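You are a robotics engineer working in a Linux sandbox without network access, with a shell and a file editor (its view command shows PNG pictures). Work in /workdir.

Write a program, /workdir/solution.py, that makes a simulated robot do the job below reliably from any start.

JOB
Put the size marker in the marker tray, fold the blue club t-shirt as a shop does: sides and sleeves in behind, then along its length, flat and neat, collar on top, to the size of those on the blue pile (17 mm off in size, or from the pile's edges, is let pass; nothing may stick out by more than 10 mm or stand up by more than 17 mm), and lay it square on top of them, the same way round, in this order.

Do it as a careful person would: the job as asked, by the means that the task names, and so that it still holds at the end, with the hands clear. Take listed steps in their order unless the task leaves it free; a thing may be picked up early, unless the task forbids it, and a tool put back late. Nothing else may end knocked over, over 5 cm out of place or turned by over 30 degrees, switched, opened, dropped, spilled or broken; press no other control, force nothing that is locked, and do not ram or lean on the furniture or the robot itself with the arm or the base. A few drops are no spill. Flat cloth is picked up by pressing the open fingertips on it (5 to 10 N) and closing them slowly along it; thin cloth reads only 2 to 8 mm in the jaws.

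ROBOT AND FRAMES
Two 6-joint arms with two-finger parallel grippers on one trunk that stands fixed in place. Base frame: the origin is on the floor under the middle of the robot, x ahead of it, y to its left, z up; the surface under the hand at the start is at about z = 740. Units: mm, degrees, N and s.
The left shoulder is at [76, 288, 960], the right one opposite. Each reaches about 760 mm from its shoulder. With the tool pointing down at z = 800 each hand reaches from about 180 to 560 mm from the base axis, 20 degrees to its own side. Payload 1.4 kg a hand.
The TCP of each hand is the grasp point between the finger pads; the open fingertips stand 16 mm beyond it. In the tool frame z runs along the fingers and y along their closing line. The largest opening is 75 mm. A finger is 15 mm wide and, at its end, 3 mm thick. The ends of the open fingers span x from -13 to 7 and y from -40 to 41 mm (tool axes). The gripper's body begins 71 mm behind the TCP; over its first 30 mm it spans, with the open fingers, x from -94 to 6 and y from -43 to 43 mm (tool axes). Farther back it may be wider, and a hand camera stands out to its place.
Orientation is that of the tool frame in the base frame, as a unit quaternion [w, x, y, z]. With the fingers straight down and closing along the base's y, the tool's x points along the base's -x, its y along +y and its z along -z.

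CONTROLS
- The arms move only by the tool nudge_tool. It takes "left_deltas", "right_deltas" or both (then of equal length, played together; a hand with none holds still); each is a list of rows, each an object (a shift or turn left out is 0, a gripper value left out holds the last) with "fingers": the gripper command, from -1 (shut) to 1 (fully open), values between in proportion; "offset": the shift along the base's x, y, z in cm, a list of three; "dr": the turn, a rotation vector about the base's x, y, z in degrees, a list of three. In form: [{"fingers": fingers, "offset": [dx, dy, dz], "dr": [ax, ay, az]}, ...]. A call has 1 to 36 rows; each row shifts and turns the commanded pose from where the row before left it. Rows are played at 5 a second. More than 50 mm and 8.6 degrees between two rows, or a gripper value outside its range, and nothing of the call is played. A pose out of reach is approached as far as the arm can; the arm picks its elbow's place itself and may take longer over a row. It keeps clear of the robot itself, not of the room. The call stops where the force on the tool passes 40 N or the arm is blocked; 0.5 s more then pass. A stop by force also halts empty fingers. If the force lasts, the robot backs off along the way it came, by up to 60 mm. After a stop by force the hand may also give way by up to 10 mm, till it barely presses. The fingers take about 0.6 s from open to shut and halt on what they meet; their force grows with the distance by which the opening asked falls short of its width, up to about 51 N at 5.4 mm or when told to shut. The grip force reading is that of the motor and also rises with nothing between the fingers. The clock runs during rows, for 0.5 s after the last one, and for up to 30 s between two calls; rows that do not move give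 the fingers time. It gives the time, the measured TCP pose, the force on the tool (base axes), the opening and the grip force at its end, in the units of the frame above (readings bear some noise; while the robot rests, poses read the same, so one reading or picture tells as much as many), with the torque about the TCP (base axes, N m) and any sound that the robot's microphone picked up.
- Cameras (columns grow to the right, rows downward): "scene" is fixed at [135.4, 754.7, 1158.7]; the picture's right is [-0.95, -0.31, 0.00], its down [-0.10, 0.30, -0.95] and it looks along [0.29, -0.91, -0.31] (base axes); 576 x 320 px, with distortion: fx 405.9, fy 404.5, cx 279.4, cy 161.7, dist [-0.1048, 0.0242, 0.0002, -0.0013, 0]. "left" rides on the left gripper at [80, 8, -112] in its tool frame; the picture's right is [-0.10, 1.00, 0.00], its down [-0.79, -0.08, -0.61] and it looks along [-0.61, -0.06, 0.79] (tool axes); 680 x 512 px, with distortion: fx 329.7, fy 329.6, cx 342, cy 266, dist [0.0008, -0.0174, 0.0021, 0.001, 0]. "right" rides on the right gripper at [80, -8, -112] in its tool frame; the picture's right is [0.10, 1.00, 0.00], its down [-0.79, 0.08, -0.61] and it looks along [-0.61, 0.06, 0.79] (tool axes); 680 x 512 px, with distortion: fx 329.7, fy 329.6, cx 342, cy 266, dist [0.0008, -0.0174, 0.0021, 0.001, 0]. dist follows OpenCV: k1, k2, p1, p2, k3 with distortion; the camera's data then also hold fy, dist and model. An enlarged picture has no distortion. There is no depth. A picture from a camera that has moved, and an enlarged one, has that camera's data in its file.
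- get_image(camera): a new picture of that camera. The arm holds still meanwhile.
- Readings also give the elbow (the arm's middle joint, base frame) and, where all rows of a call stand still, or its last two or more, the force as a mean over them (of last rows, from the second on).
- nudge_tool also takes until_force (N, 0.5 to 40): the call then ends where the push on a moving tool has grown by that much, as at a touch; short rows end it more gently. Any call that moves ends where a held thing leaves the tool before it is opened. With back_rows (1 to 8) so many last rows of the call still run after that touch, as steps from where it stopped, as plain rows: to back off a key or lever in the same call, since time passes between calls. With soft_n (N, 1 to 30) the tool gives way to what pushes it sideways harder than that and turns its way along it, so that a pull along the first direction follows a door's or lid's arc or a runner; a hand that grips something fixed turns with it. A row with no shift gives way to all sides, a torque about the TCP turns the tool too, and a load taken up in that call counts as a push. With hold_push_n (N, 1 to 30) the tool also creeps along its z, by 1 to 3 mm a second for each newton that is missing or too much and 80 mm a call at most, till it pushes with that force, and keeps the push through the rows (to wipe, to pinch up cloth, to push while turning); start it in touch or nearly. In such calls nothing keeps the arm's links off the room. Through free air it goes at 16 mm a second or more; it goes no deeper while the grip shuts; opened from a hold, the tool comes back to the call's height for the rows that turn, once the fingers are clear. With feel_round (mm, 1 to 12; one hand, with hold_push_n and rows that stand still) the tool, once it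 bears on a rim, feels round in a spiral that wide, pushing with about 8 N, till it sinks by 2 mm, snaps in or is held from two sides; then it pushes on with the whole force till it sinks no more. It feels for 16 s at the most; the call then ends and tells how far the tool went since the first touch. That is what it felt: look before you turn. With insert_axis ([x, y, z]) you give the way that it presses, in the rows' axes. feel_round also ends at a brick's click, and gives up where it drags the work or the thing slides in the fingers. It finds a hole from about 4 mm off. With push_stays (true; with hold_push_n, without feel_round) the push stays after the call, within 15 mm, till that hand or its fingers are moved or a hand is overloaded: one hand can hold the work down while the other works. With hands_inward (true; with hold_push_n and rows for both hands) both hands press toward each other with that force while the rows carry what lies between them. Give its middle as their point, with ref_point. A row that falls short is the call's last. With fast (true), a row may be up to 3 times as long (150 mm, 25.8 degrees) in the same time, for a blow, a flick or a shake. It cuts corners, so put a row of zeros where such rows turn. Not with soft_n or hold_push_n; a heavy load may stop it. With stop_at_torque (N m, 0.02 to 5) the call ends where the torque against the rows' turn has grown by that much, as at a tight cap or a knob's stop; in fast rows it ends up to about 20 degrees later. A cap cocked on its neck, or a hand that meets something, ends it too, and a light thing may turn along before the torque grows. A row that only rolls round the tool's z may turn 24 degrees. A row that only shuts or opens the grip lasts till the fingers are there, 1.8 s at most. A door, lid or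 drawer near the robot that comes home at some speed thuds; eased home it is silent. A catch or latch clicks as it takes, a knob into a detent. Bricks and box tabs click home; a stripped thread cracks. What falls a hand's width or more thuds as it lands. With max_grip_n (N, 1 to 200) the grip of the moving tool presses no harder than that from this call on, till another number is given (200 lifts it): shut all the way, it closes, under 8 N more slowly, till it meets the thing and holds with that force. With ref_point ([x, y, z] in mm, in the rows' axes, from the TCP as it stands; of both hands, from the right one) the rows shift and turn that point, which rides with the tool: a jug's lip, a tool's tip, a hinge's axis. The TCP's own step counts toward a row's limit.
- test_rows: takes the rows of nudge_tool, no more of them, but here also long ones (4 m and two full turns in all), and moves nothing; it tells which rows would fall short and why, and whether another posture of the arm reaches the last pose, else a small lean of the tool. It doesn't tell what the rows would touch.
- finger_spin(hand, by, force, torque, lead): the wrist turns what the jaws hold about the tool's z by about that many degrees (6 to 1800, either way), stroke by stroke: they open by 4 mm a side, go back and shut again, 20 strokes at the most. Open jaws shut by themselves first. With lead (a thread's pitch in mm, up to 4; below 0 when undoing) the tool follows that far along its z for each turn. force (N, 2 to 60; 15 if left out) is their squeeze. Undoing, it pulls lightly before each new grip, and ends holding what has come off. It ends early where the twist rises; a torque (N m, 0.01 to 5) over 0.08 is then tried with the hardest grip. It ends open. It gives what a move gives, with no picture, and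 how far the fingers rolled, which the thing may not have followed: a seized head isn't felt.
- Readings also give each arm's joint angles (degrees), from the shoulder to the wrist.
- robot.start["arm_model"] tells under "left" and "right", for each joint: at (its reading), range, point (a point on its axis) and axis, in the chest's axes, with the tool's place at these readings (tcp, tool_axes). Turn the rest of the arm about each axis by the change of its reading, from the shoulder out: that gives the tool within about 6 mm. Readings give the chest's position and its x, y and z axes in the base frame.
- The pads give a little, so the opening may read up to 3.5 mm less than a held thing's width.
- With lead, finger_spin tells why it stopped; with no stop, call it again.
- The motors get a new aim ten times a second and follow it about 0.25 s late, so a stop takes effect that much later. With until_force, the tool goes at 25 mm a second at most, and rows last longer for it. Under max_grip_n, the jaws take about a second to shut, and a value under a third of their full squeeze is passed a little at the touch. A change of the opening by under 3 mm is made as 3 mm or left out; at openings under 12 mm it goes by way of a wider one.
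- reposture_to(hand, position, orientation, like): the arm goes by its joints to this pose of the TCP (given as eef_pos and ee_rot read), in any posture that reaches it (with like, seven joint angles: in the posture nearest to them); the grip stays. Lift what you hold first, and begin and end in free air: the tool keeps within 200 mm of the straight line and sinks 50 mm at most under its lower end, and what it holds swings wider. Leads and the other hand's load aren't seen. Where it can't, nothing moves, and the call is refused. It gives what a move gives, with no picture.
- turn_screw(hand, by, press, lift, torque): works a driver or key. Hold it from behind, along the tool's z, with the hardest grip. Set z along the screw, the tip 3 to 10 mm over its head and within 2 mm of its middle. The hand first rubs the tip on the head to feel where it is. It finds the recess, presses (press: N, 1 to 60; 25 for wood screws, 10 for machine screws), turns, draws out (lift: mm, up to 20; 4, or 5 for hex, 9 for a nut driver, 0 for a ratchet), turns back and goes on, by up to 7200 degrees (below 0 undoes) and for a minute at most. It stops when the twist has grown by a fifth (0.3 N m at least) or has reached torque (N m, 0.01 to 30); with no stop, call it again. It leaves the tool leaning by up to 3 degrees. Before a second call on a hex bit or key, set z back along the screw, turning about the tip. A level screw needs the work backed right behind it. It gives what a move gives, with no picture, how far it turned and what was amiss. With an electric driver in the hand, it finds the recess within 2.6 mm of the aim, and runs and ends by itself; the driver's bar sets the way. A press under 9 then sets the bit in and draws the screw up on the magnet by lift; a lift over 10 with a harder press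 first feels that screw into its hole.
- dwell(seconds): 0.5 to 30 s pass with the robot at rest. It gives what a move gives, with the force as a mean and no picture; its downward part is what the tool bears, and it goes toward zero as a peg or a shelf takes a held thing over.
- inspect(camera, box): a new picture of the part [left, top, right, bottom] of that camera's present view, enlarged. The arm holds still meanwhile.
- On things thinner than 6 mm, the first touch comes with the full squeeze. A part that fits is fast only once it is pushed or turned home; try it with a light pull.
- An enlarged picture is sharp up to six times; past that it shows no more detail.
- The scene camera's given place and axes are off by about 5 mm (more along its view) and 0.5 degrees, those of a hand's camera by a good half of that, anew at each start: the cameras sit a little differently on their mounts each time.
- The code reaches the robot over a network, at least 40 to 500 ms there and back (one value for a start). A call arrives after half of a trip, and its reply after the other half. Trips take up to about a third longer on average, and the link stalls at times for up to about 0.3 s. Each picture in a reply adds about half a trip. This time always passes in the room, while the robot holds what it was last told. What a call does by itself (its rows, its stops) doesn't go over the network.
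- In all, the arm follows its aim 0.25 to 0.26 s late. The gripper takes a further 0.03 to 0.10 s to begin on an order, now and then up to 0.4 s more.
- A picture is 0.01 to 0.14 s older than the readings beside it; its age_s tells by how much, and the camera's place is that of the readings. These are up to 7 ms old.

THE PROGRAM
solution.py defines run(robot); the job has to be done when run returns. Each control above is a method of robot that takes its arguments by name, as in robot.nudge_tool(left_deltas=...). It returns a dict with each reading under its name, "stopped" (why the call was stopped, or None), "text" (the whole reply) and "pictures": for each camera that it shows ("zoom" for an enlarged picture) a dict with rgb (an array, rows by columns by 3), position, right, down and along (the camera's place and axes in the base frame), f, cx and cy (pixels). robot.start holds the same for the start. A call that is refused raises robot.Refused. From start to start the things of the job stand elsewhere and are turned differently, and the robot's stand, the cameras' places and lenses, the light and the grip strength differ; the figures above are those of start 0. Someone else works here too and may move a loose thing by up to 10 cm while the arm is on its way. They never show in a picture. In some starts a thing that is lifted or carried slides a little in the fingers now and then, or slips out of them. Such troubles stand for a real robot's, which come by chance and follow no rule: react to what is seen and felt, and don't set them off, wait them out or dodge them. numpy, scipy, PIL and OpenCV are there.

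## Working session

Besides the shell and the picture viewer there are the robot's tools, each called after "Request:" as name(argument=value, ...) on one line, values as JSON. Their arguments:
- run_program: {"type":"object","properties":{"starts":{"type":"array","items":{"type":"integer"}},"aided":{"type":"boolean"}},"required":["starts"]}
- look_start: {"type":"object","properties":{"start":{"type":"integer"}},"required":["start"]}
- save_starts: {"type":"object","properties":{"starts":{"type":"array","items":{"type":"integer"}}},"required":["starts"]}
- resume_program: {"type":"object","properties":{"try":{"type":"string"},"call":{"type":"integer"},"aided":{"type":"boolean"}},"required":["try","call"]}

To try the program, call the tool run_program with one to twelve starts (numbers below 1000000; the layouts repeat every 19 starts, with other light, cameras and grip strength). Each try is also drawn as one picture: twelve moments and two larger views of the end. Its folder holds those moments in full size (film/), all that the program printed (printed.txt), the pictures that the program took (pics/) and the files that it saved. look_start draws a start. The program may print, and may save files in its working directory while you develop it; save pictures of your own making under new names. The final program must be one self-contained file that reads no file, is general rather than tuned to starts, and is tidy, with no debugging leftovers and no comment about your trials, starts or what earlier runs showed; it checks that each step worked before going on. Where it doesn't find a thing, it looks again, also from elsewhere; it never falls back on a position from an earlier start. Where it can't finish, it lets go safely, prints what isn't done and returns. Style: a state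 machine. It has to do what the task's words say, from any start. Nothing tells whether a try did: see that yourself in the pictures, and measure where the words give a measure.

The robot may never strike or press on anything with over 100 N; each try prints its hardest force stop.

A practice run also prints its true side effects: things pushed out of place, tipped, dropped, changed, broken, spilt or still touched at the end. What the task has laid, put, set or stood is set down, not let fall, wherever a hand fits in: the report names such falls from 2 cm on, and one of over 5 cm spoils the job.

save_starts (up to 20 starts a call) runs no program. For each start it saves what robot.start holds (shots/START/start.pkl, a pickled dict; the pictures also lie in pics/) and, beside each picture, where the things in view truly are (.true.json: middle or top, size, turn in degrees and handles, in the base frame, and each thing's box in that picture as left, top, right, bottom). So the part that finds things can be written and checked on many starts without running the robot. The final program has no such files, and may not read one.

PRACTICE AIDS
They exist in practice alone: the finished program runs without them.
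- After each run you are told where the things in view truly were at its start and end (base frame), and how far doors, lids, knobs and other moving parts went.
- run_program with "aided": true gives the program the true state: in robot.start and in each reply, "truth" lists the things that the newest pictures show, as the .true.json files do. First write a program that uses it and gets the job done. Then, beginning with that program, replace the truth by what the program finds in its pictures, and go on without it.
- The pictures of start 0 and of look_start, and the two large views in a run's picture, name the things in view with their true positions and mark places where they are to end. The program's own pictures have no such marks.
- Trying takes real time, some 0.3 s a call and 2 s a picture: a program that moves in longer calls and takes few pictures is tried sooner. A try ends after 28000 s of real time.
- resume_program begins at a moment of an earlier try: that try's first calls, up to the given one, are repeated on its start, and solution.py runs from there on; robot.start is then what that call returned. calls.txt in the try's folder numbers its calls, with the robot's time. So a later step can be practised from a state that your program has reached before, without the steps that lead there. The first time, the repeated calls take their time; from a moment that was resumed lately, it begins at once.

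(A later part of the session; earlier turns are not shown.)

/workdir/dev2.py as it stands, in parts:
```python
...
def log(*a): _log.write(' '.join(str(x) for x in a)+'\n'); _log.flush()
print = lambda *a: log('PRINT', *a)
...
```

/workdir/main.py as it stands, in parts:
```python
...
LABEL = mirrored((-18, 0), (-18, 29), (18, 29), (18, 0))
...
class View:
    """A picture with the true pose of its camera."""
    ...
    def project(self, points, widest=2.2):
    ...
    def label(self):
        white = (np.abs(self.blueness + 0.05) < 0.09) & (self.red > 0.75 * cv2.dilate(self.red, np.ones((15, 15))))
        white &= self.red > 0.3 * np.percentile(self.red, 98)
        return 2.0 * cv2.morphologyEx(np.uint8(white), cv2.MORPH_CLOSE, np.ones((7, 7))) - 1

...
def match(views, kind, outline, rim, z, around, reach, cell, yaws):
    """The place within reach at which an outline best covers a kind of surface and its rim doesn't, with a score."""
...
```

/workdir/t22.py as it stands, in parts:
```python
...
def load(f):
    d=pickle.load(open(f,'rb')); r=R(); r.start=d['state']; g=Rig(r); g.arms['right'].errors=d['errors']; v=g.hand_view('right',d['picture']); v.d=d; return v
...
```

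```bash
cd /workdir && for s in 102 97 96; do echo == $s; grep -v "^[0-9]* \[survey" runs/033_start$s/log.txt | cut -c1-230 | head -34; done; ls runs/033_start102 runs/033_start102/pics | head -70
```

```text
== 102
KIND PINCH_=56.0 ROLL=12.0
SURVEY [480.1 131.3   4.3] [ 178.1  884.1 -506.7  451.3] misfit [0.7 1.  0.5 0.8 0.8 0.8 0.9 1.  1.  0.9 0.8 0.9] [ 0.2  0.4 -0.5 -3.7 -1.9  0.8  1.7  2.3  5.9 -0.1 -1.4  0.1  1.5  0.6 -0.8 -0.1 -0.2 -0. ] [-0.2  0.8  0.6 -0.7  1.
  off [ 8.7 -0.6  0. ]
42 [find_pile_and_tray/park/travel] t=74.8 rt=1  | l [185, 300, 929] F[-1, 0, -1] w75.0
43 [find_pile_and_tray/look_down/look_from] t=78.7 rt=2  | r [276, -309, 1019] F[2, 0, 0] w75.0
46 [find_pile_and_tray/look_down/look_from] t=82.7 rt=1  | r [278, -233, 1020] F[0, 0, 2] w75.0
SEEK pile [ 348.8 -213.1   -4.9] [-0.2 -1.4  0. ] wall 294
49 [find_pile_and_tray/look_down/look_from] t=88.1 rt=2  | r [517, -238, 932] F[-5, -1, -2] w75.0
52 [find_pile_and_tray/look_down/look_from] t=92.0 rt=1  | r [510, -323, 927] F[-1, 1, -1] w75.0
SEEK tray [ 565.  -327.1    0. ] [ 0.9 -1.5 -0. ] wall 178
55 [move_marker/look_down/look_from] t=97.1 rt=2  | r [329, -207, 950] F[3, 1, 1] w75.0
SEEK size marker [ 306.9 -206.5   -4.   802. ] [2.9 0.2 1. ] wall 298
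58 [move_marker/look_from] t=102.7 rt=3  | r [303, -204, 866] F[1, 0, 0] w64.0
PRINT move_marker: the size marker is no longer where it was
61 [let_go/release/set_fingers] t=105.9 rt=1  | l [185, 301, 930] F[1, 0, -2] w60.0 | r [307, -206, 865] F[-2, 1, 0] w60.0
62 [let_go] t=106.7 rt=1  | l [185, 300, 930] F[1, 1, 1] w60.0 | r [311, -205, 879] F[0, 0, -2] w60.0
63 [move_marker/look_down/look_from] t=110.6 rt=3  | r [325, -206, 952] F[1, 1, 2] w75.0
SEEK size marker [ 306.9 -207.2   -4.   802. ] [ 2.9 -0.5  1. ] wall 297
66 [move_marker/look_from] t=116.1 rt=3  | r [303, -206, 864] F[1, 1, 2] w64.0
PRINT move_marker: the size marker is no longer where it was
69 [let_go/release/set_fingers] t=119.2 rt=1  | l [185, 300, 930] F[0, 0, 1] w60.0 | r [307, -208, 864] F[1, 0, 0] w60.0
70 [let_go] t=120.1 rt=1  | l [185, 301, 930] F[-1, 0, -1] w60.0 | r [311, -207, 878] F[1, 0, -2] w60.0
71 [move_marker/look_down/look_from] t=123.9 rt=2  | r [324, -205, 953] F[0, 0, 1] w75.0
SEEK size marker [ 306.9 -207.2   -4.   802. ] [ 2.9 -0.5  1. ] wall 297
74 [move_marker/look_from] t=129.5 rt=4  | r [304, -206, 865] F[1, 0, 1] w64.0
PRINT move_marker: the size marker is no longer where it was
77 [let_go/release/set_fingers] t=132.7 rt=1  | l [185, 300, 930] F[-1, 0, 0] w60.0 | r [307, -208, 865] F[2, 1, 1] w60.0
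78 [let_go] t=133.5 rt=1  | l [185, 300, 930] F[0, 1, 0] w60.0 | r [311, -207, 878] F[0, 0, -1] w60.0
79 [move_marker/look_down/look_from] t=137.3 rt=2  | r [325, -206, 952] F[2, 0, 1] w75.0
SEEK size marker [ 306.2 -207.2   -4.   802. ] [ 2.2 -0.5  1. ] wall 297
82 [move_marker/look_from] t=142.8 rt=3  | r [303, -206, 866] F[1, 0, 1] w64.0
PRINT move_marker: the size marker is no longer where it was
85 [let_go/release/set_fingers] t=145.8 rt=1  | l [185, 300, 930] F[-1, 0, 1] w60.0 | r [306, -208, 865] F[1, 1, 2] w60.0
86 [let_go] t=146.6 rt=1  | l [185, 300, 930] F[0, 1, 0] w60.0 | r [310, -207, 879] F[0, 1, -1] w60.0
== 97
KIND PINCH_=66.0 ROLL=12.0
SURVEY [400.6 130.8   0.1] [ 122.6  816.6 -455.2  496.8] misfit [0.9 0.9 0.9 0.5 1.  0.8 1.  1.4 1.2 0.5 0.8 1.1] [ 0.1  0.8  0.2  0.9 -0.4  2.6  3.9 -0.6  4.3  0.  -1.6  0.1  0.5  0.  -1.3 -0.2 -0.3  0. ] [-0.1  0.8  0.2  2.  -0.
  off [-5.6 -1.4 -0.1]
42 [find_pile_and_tray/park/travel] t=73.5 rt=1  | l [185, 299, 930] F[-1, -2, -1] w75.0
43 [find_pile_and_tray/look_down/look_from] t=76.7 rt=2  | r [270, -265, 978] F[1, 1, 1] w75.0
SEEK pile [ 292.7 -260.9   -1.8] [-0.1  0.3  0.3] wall 194
46 [find_pile_and_tray/look_down/look_from] t=81.2 rt=2  | r [489, -267, 930] F[0, 0, 1] w75.0
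SEEK tray [ 500.6 -277.8    0. ] [ 1.8 -1.3  0.1] wall 175
49 [move_marker/look_down/look_from] t=86.3 rt=2  | r [274, -256, 952] F[2, -1, 2] w75.0
SEEK size marker [ 250.  -256.7   -4.   802. ] [ 3.2  1.5 -1.9] wall 197
52 [move_marker/look_from] t=91.7 rt=3  | r [244, -255, 864] F[-1, 1, 0] w64.0
55 [move_marker/lower] t=96.1 rt=2  | r [252, -250, 832] F[-1, -1, 2] w64.0
56 [move_marker/lower] t=97.4 rt=2 STOP stopped in row 2 (right hand): the force on the tool passed its limit  | r [261, -251, 815] F[2, 2, 1] w64.0
PRINT move_marker: a move was stopped: stopped in row 2 (right hand): the force on the tool passed its limit at 47 N (the readings are from after the stop); the commanded pose is now the measured one
57 [let_go/release/set_fingers] t=98.8 rt=4  | l [186, 299, 930] F[-1, 0, -1] w60.0 | r [255, -252, 815] F[1, 1, -2] w60.0
58 [let_go] t=99.8 rt=2  | l [186, 299, 930] F[0, 1, 1] w60.0 | r [254, -252, 837] F[0, -1, -2] w60.0
     ! right hand out of reach, approached as far as the arm can: row 2 (row 2: the arm would meet the robot's body; short by 10.0 mm and 0.0 degrees)
59 [move_marker/look_down/look_from] t=101.1 rt=1  | r [252, -253, 837] F[0, -1, -1] w75.0
     ! right hand out of reach, approached as far as the arm can: row 1 (row 1: the arm would meet the robot's body; short by 22.0 mm and 0.0 degrees)
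SEEK size marker [ 236.7 -250.   -56.   802. ] [ -1.1  13.2 -44.9] wall 203
62 [move_marker/look_from] t=104.3 rt=1  | r [252, -253, 836] F[-1, 0, -1] w64.0
     ! right hand out of reach, approached as far as the arm can: row 1 (row 1: the arm would meet the robot's body; short by 27.0 mm and 7.0 degrees)
PRINT move_marker: the size marker is no longer where it was
65 [let_go/release/set_fingers] t=107.2 rt=1  | l [186, 299, 930] F[0, 0, 0] w60.0 | r [252, -252, 837] F[0, 0, -1] w60.0
66 [let_go] t=108.0 rt=1  | l [186, 299, 930] F[0, 0, 0] w60.0 | r [251, -253, 837] F[0, 1, -2] w60.0
     ! right hand out of reach, approached as far as the arm can: row 1 (row 1: the arm would meet the robot's body; short by 14.0 mm and 0.0 degrees)
67 [move_marker/look_down/look_from] t=109.3 rt=1  | r [251, -252, 838] F[0, -1, 0] w75.0
     ! right hand out of reach, approached as far as the arm can: row 1 (row 1: the arm would meet the robot's body; short by 21.0 mm and 0.0 degrees)
70 [move_marker/look_down/look_from] t=112.0 rt=1  | r [251, -252, 838] F[0, -1, 0] w75.0
     ! right hand out of reach, approached as far as the arm can: row 1 (row 1: the arm would meet the robot's body; short by 21.0 mm and 0.0 degrees)
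73 [move_marker/look_down/look_from] t=114.7 rt=1  | r [251, -252, 838] F[0, -1, 0] w75.0
     ! right hand out of reach, approached as far as the arm can: row 1 (row 1: the arm would meet the robot's body; short by 22.0 mm and 0.0 degrees)
SEEK size marker [ 236.7 -250.   -56.   802. ] [ -1.1  13.2 -44.9] wall 203
76 [move_marker/look_from] t=117.4 rt=1  | r [251, -252, 837] F[-3, 0, 0] w64.0
== 96
KIND PINCH_=66.0 ROLL=24.0
SURVEY [428.6 157.6   4.9] [ 174.6  880.6 -464.4  495.6] misfit [1.  0.7 1.1 0.6 0.6 0.5 0.8 1.1 1.  0.7 0.9 0.9] [-0.1  0.5  0.1 -3.4 -0.5 -3.6 -6.6  0.3  4.9  0.1 -1.2 -0.   4.9  1.2 -7.9 -0.4  0.  -0. ] [-0.   0.9  0.3  2.5 -1.
  off [ 4.3 -4.3 -0.4]
42 [find_pile_and_tray/park/travel] t=84.3 rt=1  | l [186, 299, 930] F[0, 0, -1] w74.9
43 [find_pile_and_tray/look_down/look_from] t=87.8 rt=2  | r [322, -273, 977] F[-2, 0, 0] w74.9
SEEK pile [ 348.9 -274.9   14.2] [ 0.8 -1.2  0.6] wall 189
46 [find_pile_and_tray/look_down/look_from] t=93.2 rt=2  | r [508, -229, 929] F[3, 0, 1] w74.9
49 [find_pile_and_tray/look_down/look_from] t=97.4 rt=1  | r [506, -280, 930] F[-3, -1, -1] w74.9
SEEK tray [ 559.2 -281.     0. ] [ 3.1 -0.8  0.4] wall 179
52 [move_marker/look_down/look_from] t=102.7 rt=2  | r [331, -280, 949] F[-1, 0, -2] w74.9
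SEEK size marker [ 307.1 -283.6   12.   802. ] [ 4.1 -0.2 -0.6] wall 177
55 [move_marker/look_from] t=109.3 rt=2  | r [305, -283, 866] F[1, 0, 0] w64.0
PRINT move_marker: the size marker is no longer where it was
58 [let_go/release/set_fingers] t=113.2 rt=1  | l [186, 299, 931] F[1, 0, 1] w60.2 | r [307, -285, 866] F[-1, 0, 0] w60.2
59 [let_go] t=114.3 rt=1  | l [186, 299, 931] F[-2, 0, 0] w60.2 | r [310, -285, 878] F[0, 0, -2] w60.2
60 [move_marker/look_down/look_from] t=118.3 rt=3  | r [328, -281, 953] F[1, 0, 0] w74.9
SEEK size marker [ 306.4 -283.6   12.   802. ] [ 3.4 -0.2 -0.6] wall 177
63 [move_marker/look_from] t=125.0 rt=5  | r [304, -281, 863] F[0, 0, 1] w64.0
PRINT move_marker: the size marker is no longer where it was
66 [let_go/release/set_fingers] t=128.7 rt=1  | l [186, 299, 931] F[-2, 0, 0] w60.2 | r [306, -283, 863] F[-1, 0, 0] w60.2
67 [let_go] t=129.8 rt=1  | l [186, 299, 931] F[0, 0, -1] w60.2 | r [310, -283, 877] F[0, 0, -1] w60.2
68 [move_marker/look_down/look_from] t=133.8 rt=2  | r [326, -280, 954] F[2, 0, 0] w74.9
SEEK size marker [ 307.1 -283.6   12.   802. ] [ 4.1 -0.2 -0.6] wall 177
71 [move_marker/look_from] t=140.5 rt=3  | r [304, -284, 862] F[-2, 0, 0] w64.0
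PRINT move_marker: the size marker is no longer where it was
74 [let_go/release/set_fingers] t=144.3 rt=1  | l [187, 299, 932] F[0, -1, -1] w60.2 | r [307, -285, 862] F[1, 1, 0] w60.2
75 [let_go] t=145.3 rt=1  | l [187, 299, 932] F[0, 0, 0] w60.2 | r [309, -284, 877] F[1, 0, -2] w60.2
76 [move_marker/look_down/look_from] t=149.3 rt=3  | r [329, -279, 955] F[0, 0, 1] w74.9
SEEK size marker [ 306.4 -282.9   12.   802. ] [ 3.4  0.5 -0.6] wall 178
79 [move_marker/look_from] t=156.0 rt=3  | r [304, -283, 864] F[3, 2, 0] w64.0
PRINT move_marker: the size marker is no longer where it was
82 [let_go/release/set_fingers] t=159.7 rt=1  | l [187, 299, 932] F[0, 0, 0] w60.2 | r [306, -284, 864] F[2, 1, 0] w60.2
83 [let_go] t=160.7 rt=1  | l [187, 299, 932] F[-1, 1, -2] w60.2 | r [310, -283, 879] F[0, 0, -2] w60.2
84 [move_marker/look_down/look_from] t=164.8 rt=3  | r [325, -281, 952] F[-1, 0, 0] w74.9
runs/033_start102:
calls.txt
film
film.png
log.txt
pics
printed.txt
solution.py

runs/033_start102/pics:
000_left.json
000_left.png
000_right.json
000_right.png
000_scene.json
000_scene.png
001_left.json
001_left.png
002_right.json
002_right.png
003_scene.json
003_scene.png
008_left.json
008_left.png
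012_left.json
012_left.png
016_left.json
016_left.png
020_left.json
020_left.png
024_left.json
024_left.png
028_left.json
028_left.png
033_right.json
033_right.png
037_right.json
037_right.png
041_right.json
041_right.png
045_right.json
045_right.png
049_right.json
049_right.png
053_right.json
053_right.png
058_right.json
058_right.png
062_right.json
062_right.png
066_right.json
066_right.png
069_right.json
069_right.png
073_right.json
073_right.png
077_right.json
077_right.png
083_right.json
083_right.png
087_right.json
087_right.png
093_right.json
093_right.png
097_right.json
097_right.png
103_right.json
103_right.png
106_right.json
106_right.png
```

```bash
cd /workdir && python3 -c "
import cv2,numpy as np,glob
ims=[]
for r,ns in (('102',(-3,-2,-1)),('96',(-2,-1))):
    fs=sorted(glob.glob(f'runs/033_start{r}/pics/*right.png'))
    ims+= [cv2.imread(f) for f in fs[-2:]]
    print(fs[-2:])
cv2.imwrite('tmp/a.png',np.vstack([np.hstack(ims[:2]),np.hstack(ims[2:])]))
"
```

```text
['runs/033_start102/pics/112_right.png', 'runs/033_start102/pics/116_right.png']
['runs/033_start96/pics/110_right.png', 'runs/033_start96/pics/114_right.png']
```

View /workdir/tmp/a.png

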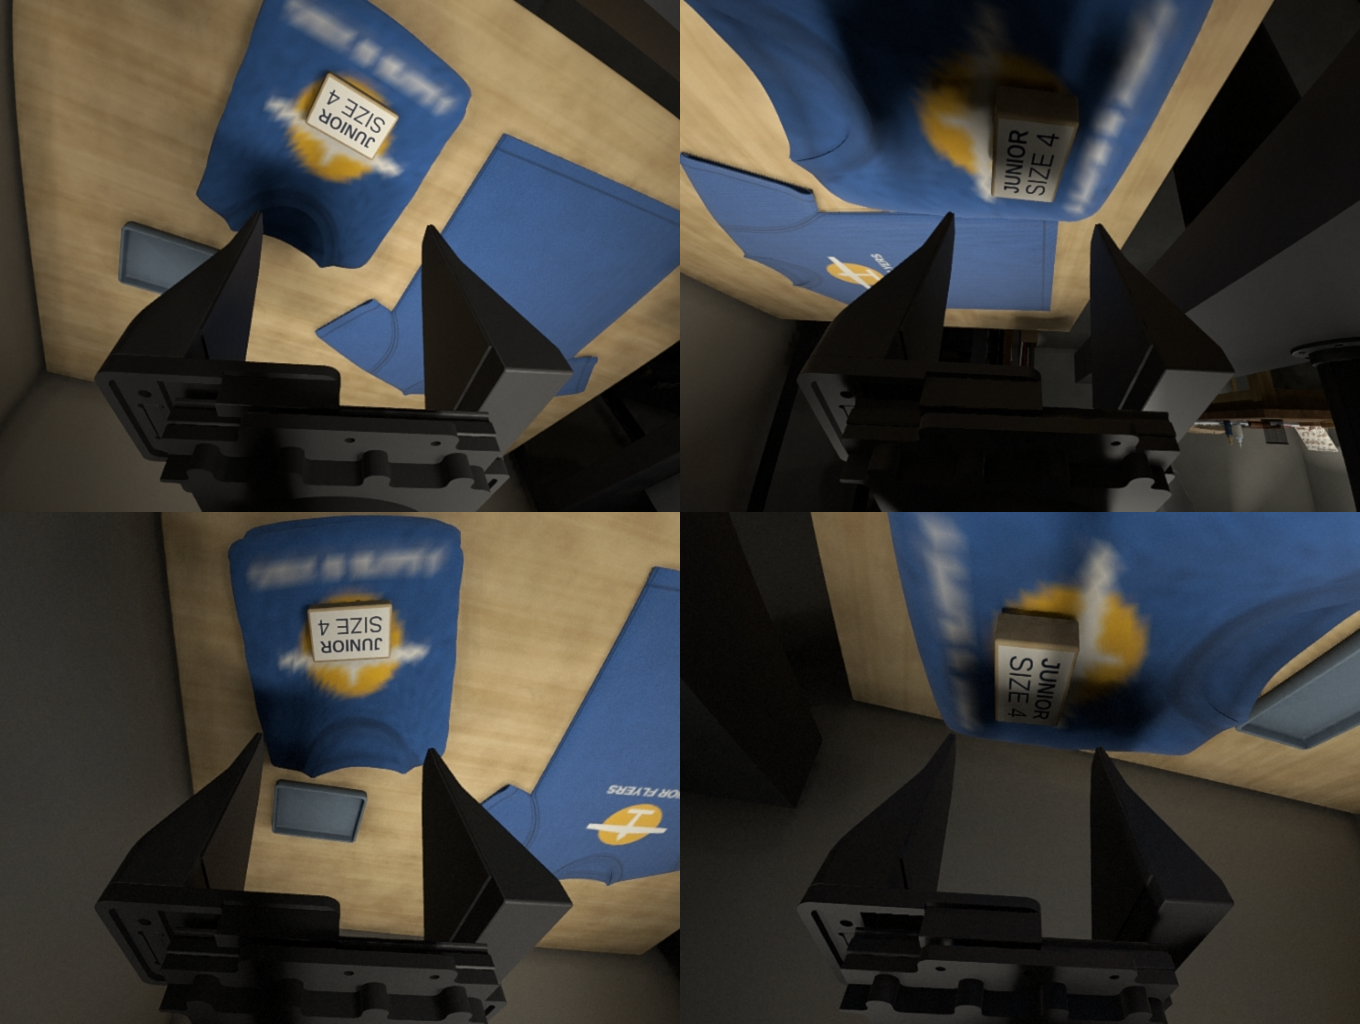

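```bash
cd /workdir && cat runs/033_start102/pics/116_right.json; sed -n 55,75p runs/033_start102/calls.txt | cut -c1-150; cat t26.py | head -50
```

```text
{"position": [301.2, -337.0, 938.9], "right": [-0.9985, -0.0468, -0.0283], "down": [-0.0462, 0.4436, 0.8951], "along": [-0.0293, 0.895, -0.445], "f": 329.7, "cx": 342.0, "cy": 266.0, "fy": 329.6, "dist": [0.0008, -0.0174, 0.0021, 0.001, 0], "model": "radial", "age_s": 0.053}55 97.1 s nudge_tool
56 98.8 s dwell
57 99.0 s get_image
58 102.7 s nudge_tool
59 104.3 s dwell
60 104.5 s get_image
61 105.9 s nudge_tool
62 106.7 s nudge_tool
63 110.6 s nudge_tool
64 112.2 s dwell
65 112.3 s get_image
66 116.1 s nudge_tool
67 117.7 s dwell
68 117.8 s get_image
69 119.2 s nudge_tool
70 120.1 s nudge_tool
71 123.9 s nudge_tool
72 125.6 s dwell
73 125.7 s get_image
74 129.5 s nudge_tool
75 131.1 s dwell
exec(open('t22.py').read().split("if __name__")[0])
from PIL import Image
def pic(f):
    d=json.load(open(f[:-4]+'.json')); d['rgb']=np.array(Image.open(f).convert('RGB')); return d
def shot(i):
    r=R(); r.start=pickle.load(open(f'shots/{i}/start.pkl','rb')); return Rig(r)
def views_of(run,i,err):
    g=shot(i); st=g.state; out=[]
    for h in HANDS: g.arms[h].errors=err[h]
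    mounts={h:g.hand_view(h,st['pictures'][h]).mount for h in HANDS}
    for f in sorted(glob.glob(run+'/pics/*_left.png')+glob.glob(run+'/pics/*_right.png'))[:14]:
        h=f[:-4].split('_')[-1]; d=pic(f); v=View(d); axes=v.axes@mounts[h][1].T; tip=v.centre-axes@mounts[h][0]
        q=Rotation.from_matrix(axes).as_quat(); g.state=dict(st); g.state[h+'_eef_pos']=tip-axes@TIP; g.state[h+'_ee_rot']=[q[3],*q[:3]]
        out.append(g.hand_view(h,d))
    return out
TRAYS=[(555,-275),(555,-275),(505,-275),(555,-325),(605,-375),(505,-275),(505,-275),(555,-325),(555,-525),(555,-325),(555,-325),(555,-325),(555,-325),(505,-325),(605,-375),(555,-325),(555,-275),(555,-325),(555,-325)]
C=pickle.load(open('tmp/cal_all.pkl','rb'))
for i,d in sorted(C.items()):
    vs=views_of(d['run'],i,d['err']); x,y=TRAYS[i]
    print(i,np.array(d['shirt']),np.array(find_table(vs,Frame(*d['shirt']))),'true',(x-380,x+320,y-175,y+775))
```

```bash
cd /workdir && cat > t27.py <<'EOF'
import glob, json, re, sys
exec(open('main.py').read())
from PIL import Image
np.set_printoptions(precision=2, suppress=True, linewidth=200)
def pic(f):
    d=json.load(open(f[:-4]+'.json')); d['rgb']=np.array(Image.open(f).convert('RGB')); return d
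def marker_views():
    for run in sorted(glob.glob('runs/03[23]_start*')):
        m=re.search(r'SEEK size marker \[([^\]]*)\]',open(run+'/log.txt').read())
        if not m: continue
        M=np.array(m.group(1).split(),float); n=0
        for f in sorted(glob.glob(run+'/pics/*_right.png'))[8:]:
            d=json.load(open(f[:-4]+'.json'))
            if d['position'][2]<975 and d['along'][2]>-.7 and np.hypot(*(np.array(d['position'][:2])-M[:2]))<160 and abs(d['along'][1])>.7:
                yield run,f,M; n+=1
                if n==1: break
if __name__=='__main__':
    tiles=[]
    for run,f,M in marker_views():
        v=View(pic(f)); z=822
        place,s0=match([v],View.label,LABEL,8,z,M,220,2,range(-90,90,8)); p,s=match([v],View.label,LABEL,5,z,place,5,.7,place.yaw+np.arange(-8,9,2.))
        u=v.project(np.array([[M[0],M[1],822]]))[0].astype(int); x,y=np.clip(u[0],100,580),np.clip(u[1],100,400)
        print(run,f[-13:],np.array(p)-M[:3],round(s0,2),round(s,2),'red',v.red[u[1]-30:u[1]+30:15,u[0]],'p98',np.percentile(v.red,98),'bl',v.blueness[u[1]-30:u[1]+30:15,u[0]])
        a=(255*(v.rgb/255.)**.5).astype(np.uint8)[y-100:y+100,x-100:x+100,::-1]; b=np.dstack([np.uint8((v.label()+1)*127)]*3)[y-100:y+100,x-100:x+100]
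        tiles.append(np.vstack([a,b]))
    while len(tiles)%8: tiles.append(tiles[0]*0)
    cv2.imwrite('tmp/a.png',np.vstack([np.hstack(tiles[i:i+8]) for i in range(0,len(tiles),8)]))
EOF
python3 t27.py
```

```text
runs/032_start14 070_right.png [-4.6 12.7  6. ] 0.76 0.81 red [126.29  23.59  67.26  86.78] p98 192.89279 bl [-0.03  0.02 -0.02 -0.05]
runs/032_start3 077_right.png [-8.1 11.3  0. ] 0.59 0.57 red [58.75 40.91 63.67 36.46] p98 188.95308 bl [-0.09 -0.02 -0.06  0.04]
runs/032_start5 070_right.png [12.   8.7  4. ] 0.62 0.65 red [163.39 118.03  68.1   63.96] p98 172.68575 bl [-0.06 -0.07 -0.07 -0.08]
runs/032_start8 075_right.png [ 8.7  1.3 -2. ] 0.82 0.88 red [111.23  92.1   57.41  68.22] p98 159.66092 bl [-0.06 -0.05 -0.05 -0.07]
runs/033_start100 071_right.png [15.3  6.7 -2. ] 0.67 0.7 red [151.01 106.79  63.15  63.88] p98 159.62364 bl [-0.07 -0.06 -0.07 -0.07]
runs/033_start101 073_right.png [-4.7 11.3 -2. ] 0.65 0.66 red [59.11 13.09 94.71 40.27] p98 208.80167 bl [-0.15  0.1  -0.06  0.05]
runs/033_start102 077_right.png [-15.3   2.  -82. ] 0.39 0.35 red [48.71 49.81 90.97 68.95] p98 200.23485 bl [-0.08 -0.07 -0.05 -0.04]
runs/033_start104 078_right.png [-2.   3.4  6. ] 0.69 0.73 red [128.67  92.96  54.    45.16] p98 137.95087 bl [-0.05 -0.06 -0.07 -0.06]
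runs/033_start105 071_right.png [3.3 0.7 4. ] 0.68 0.72 red [ 63.17 107.58  60.51  57.16] p98 157.53857 bl [ 0.01 -0.05 -0.05 -0.07]
runs/033_start106 073_right.png [-76.  -99.3 -32. ] 0.54 0.52 red [77.59 67.08 16.1  31.98] p98 139.51761 bl [-0.02 -0.05 -0.11 -0.07]
runs/033_start107 070_right.png [-11.4   0.  -10. ] 0.63 0.64 red [69.82 55.5  85.18 99.88] p98 191.95915 bl [-0.05 -0.04 -0.04 -0.03]
runs/033_start108 078_right.png [  0.6   5.2 -72. ] 0.54 0.49 red [ 38.19  48.64  71.86 112.16] p98 180.42026 bl [-0.04 -0.04 -0.04 -0.05]
runs/033_start95 069_right.png [-16.   2.   2.] 0.75 0.8 red [155.3  127.42  87.5   74.61] p98 159.59323 bl [-0.04 -0.07 -0.06 -0.08]
runs/033_start96 075_right.png [ -63.9 -111.9  -46. ] 0.49 0.5 red [105.53  64.61  61.87  41.77] p98 151.69078 bl [-0.03 -0.03 -0.06 -0.08]
runs/033_start97 070_right.png [  3.4  11.3 -46. ] 0.56 0.52 red [ 50.04  53.11  24.64 104.05] p98 175.38002 bl [-0.07 -0.06  0.08 -0.04]
runs/033_start99 078_right.png [ 119.1 -105.8   44. ] 0.49 0.46 red [135.56  94.86  49.79  42.85] p98 164.77525 bl [-0.06 -0.06 -0.08 -0.1 ]
```

View /workdir/tmp/a.png

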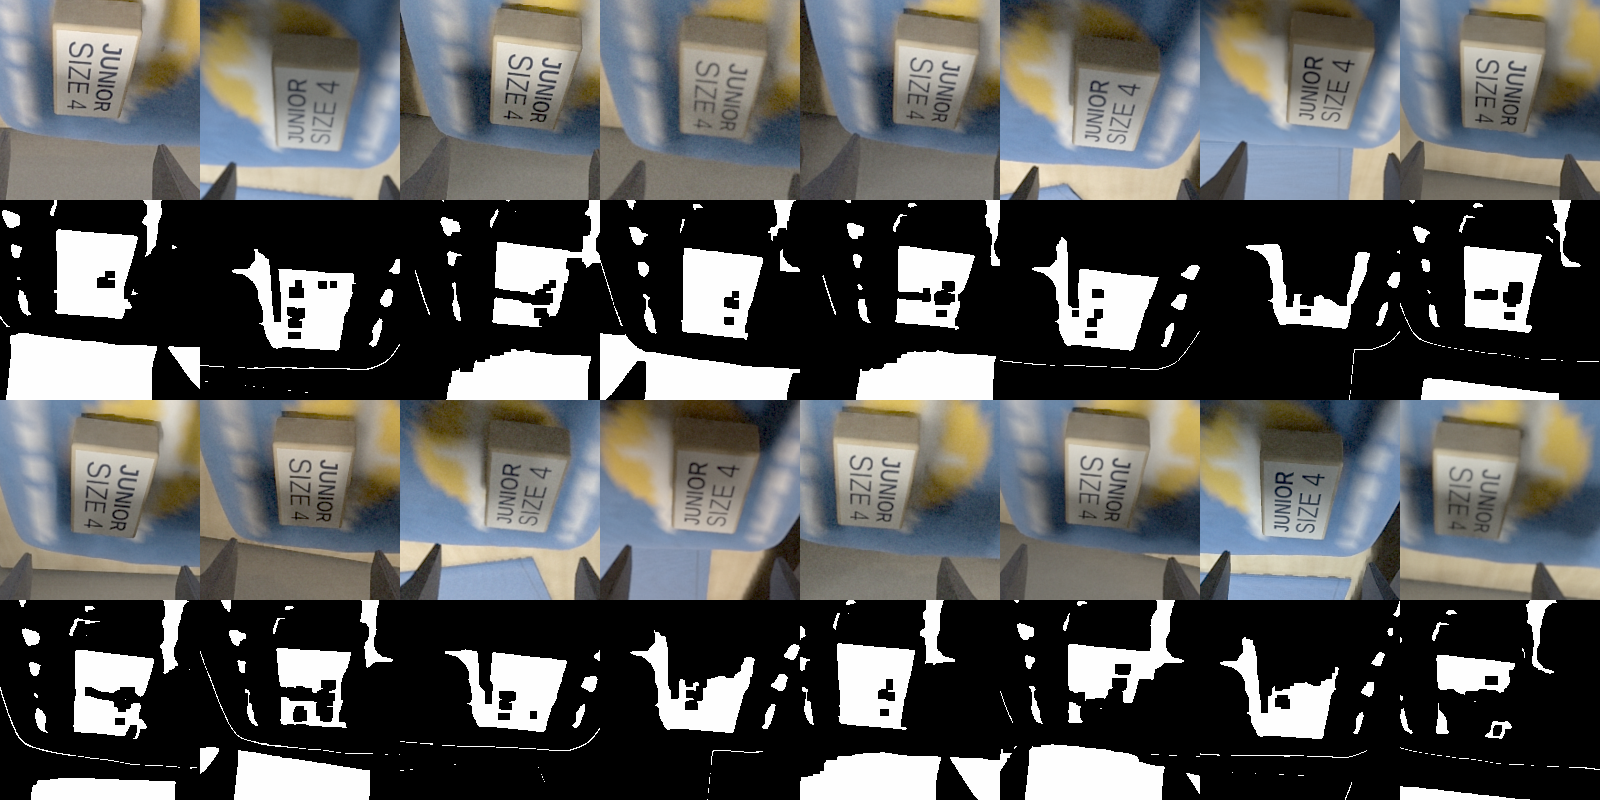

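```bash
cd /workdir && grep -B2 -A1 "out of reach" runs/033_start100/log.txt runs/033_start101/log.txt | cut -c1-240; for s in 104 105; do echo == $s; sed -n '/turn_strip/,$p' runs/033_start$s/log.txt | cut -c1-200 | head -36; done
```

```text
runs/033_start100/log.txt-151 [lay_on_pile/carry] t=350.6 rt=43  | l [215, -146, 887] F[0, 1, 1] w4.0 | r [214, -257, 884] F[2, 0, 0] w6.2
runs/033_start100/log.txt-152 [lay_on_pile/carry] t=354.9 rt=61  | l [179, -149, 829] F[-2, 1, 2] w3.6 | r [175, -260, 821] F[0, 0, 2] w4.6
runs/033_start100/log.txt:     ! left hand out of reach, approached as far as the arm can: row 16 (row 16: the arm would meet the robot's body; short by 11.0 mm and 2.0 degrees)
runs/033_start100/log.txt-153 [lay_on_pile/release/set_fingers] t=356.4 rt=18  | l [175, -146, 832] F[0, 1, 4] w26.4 | r [170, -261, 827] F[-1, -1, 3] w25.6
runs/033_start100/log.txt-154 [lay_on_pile] t=357.6 rt=14  | l [173, -144, 834] F[1, -2, 0] w26.4 | r [169, -260, 829] F[2, 1, -1] w25.6
runs/033_start100/log.txt:     ! left hand out of reach, approached as far as the arm can: row 1 (row 1: the arm would meet the robot's body; short by 2.0 mm and 3.0 degrees)
runs/033_start100/log.txt-TIPS laid own [44, 56, 57, -15, 28, 54, 42, 17] neck [95, 2] top 840.0 mid 813.0 corners [100, -74, 64, 113, -121, 86, -125, -75]
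--
runs/033_start101/log.txt-156 [lay_on_pile/release/set_fingers] t=326.5 rt=12  | l [204, -132, 823] F[-1, 2, 2] w26.1 | r [180, -284, 826] F[-1, 1, 2] w26.2
runs/033_start101/log.txt-157 [lay_on_pile] t=327.5 rt=8  | l [203, -136, 837] F[1, 0, -2] w26.1 | r [179, -284, 830] F[2, 0, -2] w26.3
runs/033_start101/log.txt:     ! right hand out of reach, approached as far as the arm can: row 1 (row 1: the arm would meet the robot's body; short by 10.0 mm and 3.0 degrees)
runs/033_start101/log.txt-TIPS laid own [78, 91, 33, -106, 36, 25, 67, -12] neck [105, -24] top 844.0 mid 813.0 corners [88, 105, -109, 75, -120, -82, 92, -113]
== 104
122 [turn_strip/slide/travel] t=238.4 rt=2  | l [341, 255, 818] F[0, -1, 1] w40.0 | r [422, 22, 818] F[-4, -4, 0] w40.0
123 [turn_strip/slide/lower] t=239.5 rt=1  | l [337, 257, 770] F[0, 0, 1] w40.0 | r [416, 18, 772] F[0, 1, 2] w40.0
124 [turn_strip/slide/lower] t=240.8 rt=4  | l [342, 258, 746] F[0, 0, 2] w40.0 | r [420, 23, 747] F[0, -2, 2] w40.0
  lowered [ 1.7 -0.   0.1] [0.8 1.9 1. ]
125 [turn_strip/drag/press] t=248.8 rt=50  | l [575, 138, 745] F[-1, 1, 5] w39.9 | r [361, 8, 744] F[3, 4, 6] w39.9
126 [turn_strip/drag/press] t=251.1 rt=15  | l [603, 65, 746] F[-5, 3, 5] w40.0 | r [360, -10, 745] F[3, 4, 5] w39.8
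127 [turn_strip/slide/drag] t=252.5 rt=7  | l [604, 63, 778] F[0, 0, -2] w40.0 | r [358, -17, 779] F[-1, 1, -2] w40.0
128 [make_room/park/travel] t=257.0 rt=3  | l [185, 296, 933] F[2, 0, 2] w75.0
129 [make_room/look_down/look_from] t=261.4 rt=2  | r [266, -269, 1022] F[0, 0, -1] w75.0
SEEK pile [ 339.4 -260.7    5.2] [ 0.7 -1.9  0.2] wall 244
PILES seen [1, 2, 0] [8, 10, 1] [2, 3, -2] from home [0, -1]
132 [lay_on_pile/measure_shirt/look_from] t=267.2 rt=4  | l [327, 154, 1021] F[-1, 1, -1] w75.0 | r [328, -107, 1020] F[1, -1, -1] w75.0
FOUND 5 [472.5  26.4   1.4] [ 90.   98.5 -89.8  72. ] off [ 2.5  6.4 -4.6]
TIPS m2 own [-217, 37, -221, 3, 127, 67, 114, -46] neck [205, 0] top 765.0
136 [lay_on_pile/travel] t=274.0 rt=4  | l [448, 103, 821] F[0, 0, 1] w40.0 | r [454, -29, 822] F[-2, -2, 1] w40.0
137 [lay_on_pile/pinch_up/lower] t=275.1 rt=1  | l [448, 105, 773] F[0, 0, 1] w40.0 | r [453, -29, 775] F[0, 0, 2] w40.0
138 [lay_on_pile/pinch_up/lower] t=276.4 rt=5  | l [451, 101, 746] F[-2, 1, 6] w39.9 | r [453, -27, 744] F[0, 0, 7] w40.0
  lowered [ 1.8 -3.9 -4.2] [-0.1  0.  -6.2]
139 [lay_on_pile/pinch/press] t=280.6 rt=32  | l [455, 94, 744] F[-3, 2, 12] w4.1 | r [455, -27, 743] F[-4, -4, 9] w3.3
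140 [lay_on_pile/pinch_up/press] t=283.3 rt=22  | l [461, 93, 745] F[0, 2, 11] w39.8 | r [463, -25, 743] F[0, -1, 12] w40.0
141 [lay_on_pile/pinch_up] t=284.8 rt=7  | l [444, 113, 795] F[0, 0, -1] w40.1 | r [447, -26, 798] F[0, 0, -2] w40.3
142 [lay_on_pile/pinch_up/lower] t=285.7 rt=1  | l [443, 117, 776] F[-1, 1, 1] w40.1 | r [444, -34, 779] F[3, 1, 0] w40.3
143 [lay_on_pile/pinch_up/lower] t=287.2 rt=5  | l [451, 107, 744] F[-2, 1, 5] w40.1 | r [455, -31, 744] F[0, 2, 6] w40.2
  lowered [ 1.7 -4.  -6.5] [ 1.4  1.5 -5.8]
144 [lay_on_pile/pinch/press] t=296.0 rt=63  | l [465, 96, 741] F[-1, 3, 16] w1.8 | r [458, -32, 741] F[1, 2, 18] w4.0
145 [lay_on_pile/pinch_up/press] t=298.7 rt=25  | l [470, 96, 743] F[3, 2, 12] w39.5 | r [465, -30, 743] F[1, 1, 12] w39.8
146 [lay_on_pile/pinch_up] t=300.2 rt=8  | l [434, 121, 792] F[0, 1, -3] w39.8 | r [450, -33, 797] F[0, 0, -2] w40.0
147 [lay_on_pile/pinch_up/lower] t=301.2 rt=1  | l [443, 123, 775] F[-2, 0, 2] w39.8 | r [448, -40, 780] F[1, 0, 1] w40.0
148 [lay_on_pile/pinch_up/lower] t=302.8 rt=5  | l [450, 117, 742] F[-2, 1, 3] w39.9 | r [452, -39, 744] F[-1, -2, 5] w39.9
  lowered [ 0.7 -0.6 -7.8] [-1.7 -0.  -6.4]
149 [lay_on_pile/pinch/press] t=306.6 rt=35  | l [452, 113, 741] F[-1, 12, 19] w0.0 | r [458, -39, 740] F[-4, -1, 18] w4.9
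PRINT lay_on_pile: the fingers got no cloth
150 [let_go/release/set_fingers] t=308.1 rt=16  | l [476, 112, 744] F[2, 9, 18] w59.3 | r [472, -36, 742] F[1, -2, 17] w59.4
151 [let_go] t=310.2 rt=10  | l [456, 114, 864] F[1, 0, -1] w59.7 | r [460, -37, 861] F[1, 0, -2] w59.8
152 [lay_on_pile/measure_shirt/look_from] t=314.1 rt=4  | l [327, 159, 1022] F[0, 0, 1] w74.7 | r [325, -101, 1023] F[4, 2, 2] w74.8
PRINT lay_on_pile: the shirt doesn't lie as it should
== 105
110 [turn_strip/slide/travel] t=218.5 rt=3  | l [342, 227, 820] F[0, 0, 0] w40.0 | r [407, -18, 818] F[-1, 1, 1] w40.0
111 [turn_strip/slide/lower] t=219.8 rt=1  | l [352, 226, 769] F[0, 0, 1] w40.0 | r [412, -12, 768] F[1, 0, 0] w40.0
112 [turn_strip/slide/lower] t=220.9 rt=3  | l [346, 227, 747] F[0, 0, 2] w40.0 | r [411, -15, 749] F[0, -1, 1] w40.0
  lowered [-0.9 -0.2  1.5] [ 0.8 -1.1  3.2]
113 [turn_strip/drag/press] t=228.8 rt=64  | l [587, 96, 748] F[-4, 2, 2] w39.7 | r [360, -12, 743] F[1, 1, 6] w40.0
114 [turn_strip/drag/press] t=230.3 rt=12  | l [602, 63, 747] F[-5, 3, 4] w39.7 | r [361, -14, 743] F[4, 2, 6] w40.0
115 [turn_strip/slide/drag] t=231.6 rt=7  | l [604, 60, 779] F[-1, 0, -2] w40.0 | r [358, -18, 779] F[0, 0, -2] w40.0
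116 [make_room/park/travel] t=236.1 rt=3  | l [187, 299, 935] F[0, 1, 0] w75.0
117 [make_room/look_down/look_from] t=240.4 rt=3  | r [318, -291, 980] F[-1, 0, 0] w75.0
SEEK pile [ 341.5 -294.1   -5.8] [-0.4  0.8  0.3] wall 207
PILES seen [1, -1, 0] [7, 0, 1] [1, -8, -2] from home [1, 7]
120 [lay_on_pile/measure_shirt/look_from] t=246.6 rt=5  | l [327, 152, 1020] F[2, -1, 2] w75.0 | r [328, -108, 1021] F[1, 1, 1] w75.0
FOUND 5 [476.   27.5   1.7] [ 89.2  90.5 -90.1  84.7] off [ 6.   7.5 -4.3]
TIPS m2 own [-223, 28, -222, -22, 129, 63, 107, -63] neck [203, -4] top 765.0
124 [lay_on_pile/travel] t=252.9 rt=4  | l [449, 87, 822] F[0, 0, 2] w40.0 | r [455, -31, 823] F[-1, -1, 1] w40.0
125 [lay_on_pile/pinch_up/lower] t=254.0 rt=1  | l [456, 85, 775] F[0, 0, 1] w40.0 | r [457, -25, 773] F[0, -1, 2] w40.0
126 [lay_on_pile/pinch_up/lower] t=255.3 rt=5  | l [455, 81, 746] F[-2, 2, 9] w40.0 | r [456, -24, 744] F[0, 0, 6] w40.0
  lowered [ 0.9 -5.1 -3.6] [ 0.4  1.7 -6.3]
127 [lay_on_pile/pinch/press] t=263.3 rt=69 STOP stopped in row 10 (left hand): the held thing left the tool; the comma | l [459, 73, 748] F[0, 1, 4] w10.2 | r [459, -25, 744] F[0, 1, 5] w9.9
128 [lay_on_pile/pinch/set_fingers] t=269.2 rt=41  | l [459, 73, 749] F[1, 0, 2] w4.0 | r [458, -25, 745] F[3, 2, 5] w6.2
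129 [lay_on_pile/pinch_up/press] t=271.9 rt=20  | l [467, 66, 747] F[-1, 1, 9] w39.7
130 [lay_on_pile/pinch_up] t=273.4 rt=10  | l [447, 93, 796] F[1, 0, -2] w40.0
131 [lay_on_pile/pinch_up/lower] t=274.3 rt=6  | l [446, 98, 776] F[0, 0, 3] w40.0
132 [lay_on_pile/pinch_up/lower] t=275.8 rt=11  | l [454, 86, 746] F[-1, 2, 8] w40.0
  lowered [ 0.8 -5.8 -3.9]
133 [lay_on_pile/pinch/press] t=279.1 rt=39  | l [456, 75, 745] F[-5, 2, 13] w2.8
134 [lay_on_pile/pinch_up/press] t=281.8 rt=36  | l [467, 74, 746] F[2, 0, 12] w39.7
135 [lay_on_pile/pinch_up] t=283.3 rt=12  | l [448, 105, 791] F[0, 1, -1] w40.0
136 [lay_on_pile/pinch_up/lower] t=284.2 rt=7  | l [448, 104, 776] F[-1, -1, 1] w40.0
137 [lay_on_pile/pinch_up/lower] t=285.5 rt=13  | l [452, 96, 744] F[-3, 3, 5] w39.7
  lowered [-1.9 -2.2 -6.2]
138 [lay_on_pile/pinch/press] t=288.8 rt=41  | l [456, 93, 742] F[-5, 10, 20] w0.9
PRINT lay_on_pile: the fingers got no cloth
139 [let_go/release/set_fingers] t=294.7 rt=44  | l [479, 93, 745] F[2, 8, 17] w59.5 | r [460, -24, 745] F[2, 2, 4] w60.5
140 [let_go] t=296.8 rt=10  | l [460, 93, 864] F[1, 0, -3] w60.1 | r [463, -22, 878] F[-4, -3, -1] w60.5
141 [lay_on_pile/measure_shirt/look_from] t=300.7 rt=4  | l [331, 159, 1023] F[0, 0, 1] w75.0 | r [326, -100, 1019] F[-2, -1, -2] w75.0
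```

```bash
cd /workdir && python3 multi.py 033 a 4 v4 v6 s6; cat multi.py
```

```text
# multi.py run out cols name...: labelled sheet of several saved views
import sys,glob,re,cv2,numpy as np
run,out,cols=sys.argv[1],sys.argv[2],int(sys.argv[3]); items=[]; W=int(__import__('os').environ.get('W',1600))//cols; rows=[]
for d in glob.glob(f'runs/{run}_start*'):
    t=open(d+'/log.txt').read(); items.append(((re.findall(r'KIND (.*)',t) or [''])[0],int(d.split('start')[1]),d))
items.sort()
for name in sys.argv[4:]:
    ims=[]
    for k,s,d in items:
        f=f'{d}/{name}.png'; im=cv2.imread(f) if glob.glob(f) else None
        if im is not None and im.shape[1]==700: im=im[40:440] if name in('v2','v3') else im[:600,100:600]
        ims.append((im,f'{s} {k}'))
    H=max([int(W*i.shape[0]/i.shape[1]) for i,_ in ims if i is not None]+[10]); L=[]
    for im,lab in ims:
        im=np.zeros((H,W,3),np.uint8) if im is None else cv2.resize(im,(W,H),interpolation=cv2.INTER_AREA)
        cv2.putText(im,lab,(4,H-6),0,.5,(0,255,0),1); L.append(im)
    L+=[L[0]*0]*(-len(L)%cols); rows+=[np.hstack(L[i:i+cols]) for i in range(0,len(L),cols)]
cv2.imwrite(f'tmp/{out}.png',np.vstack(rows))
```

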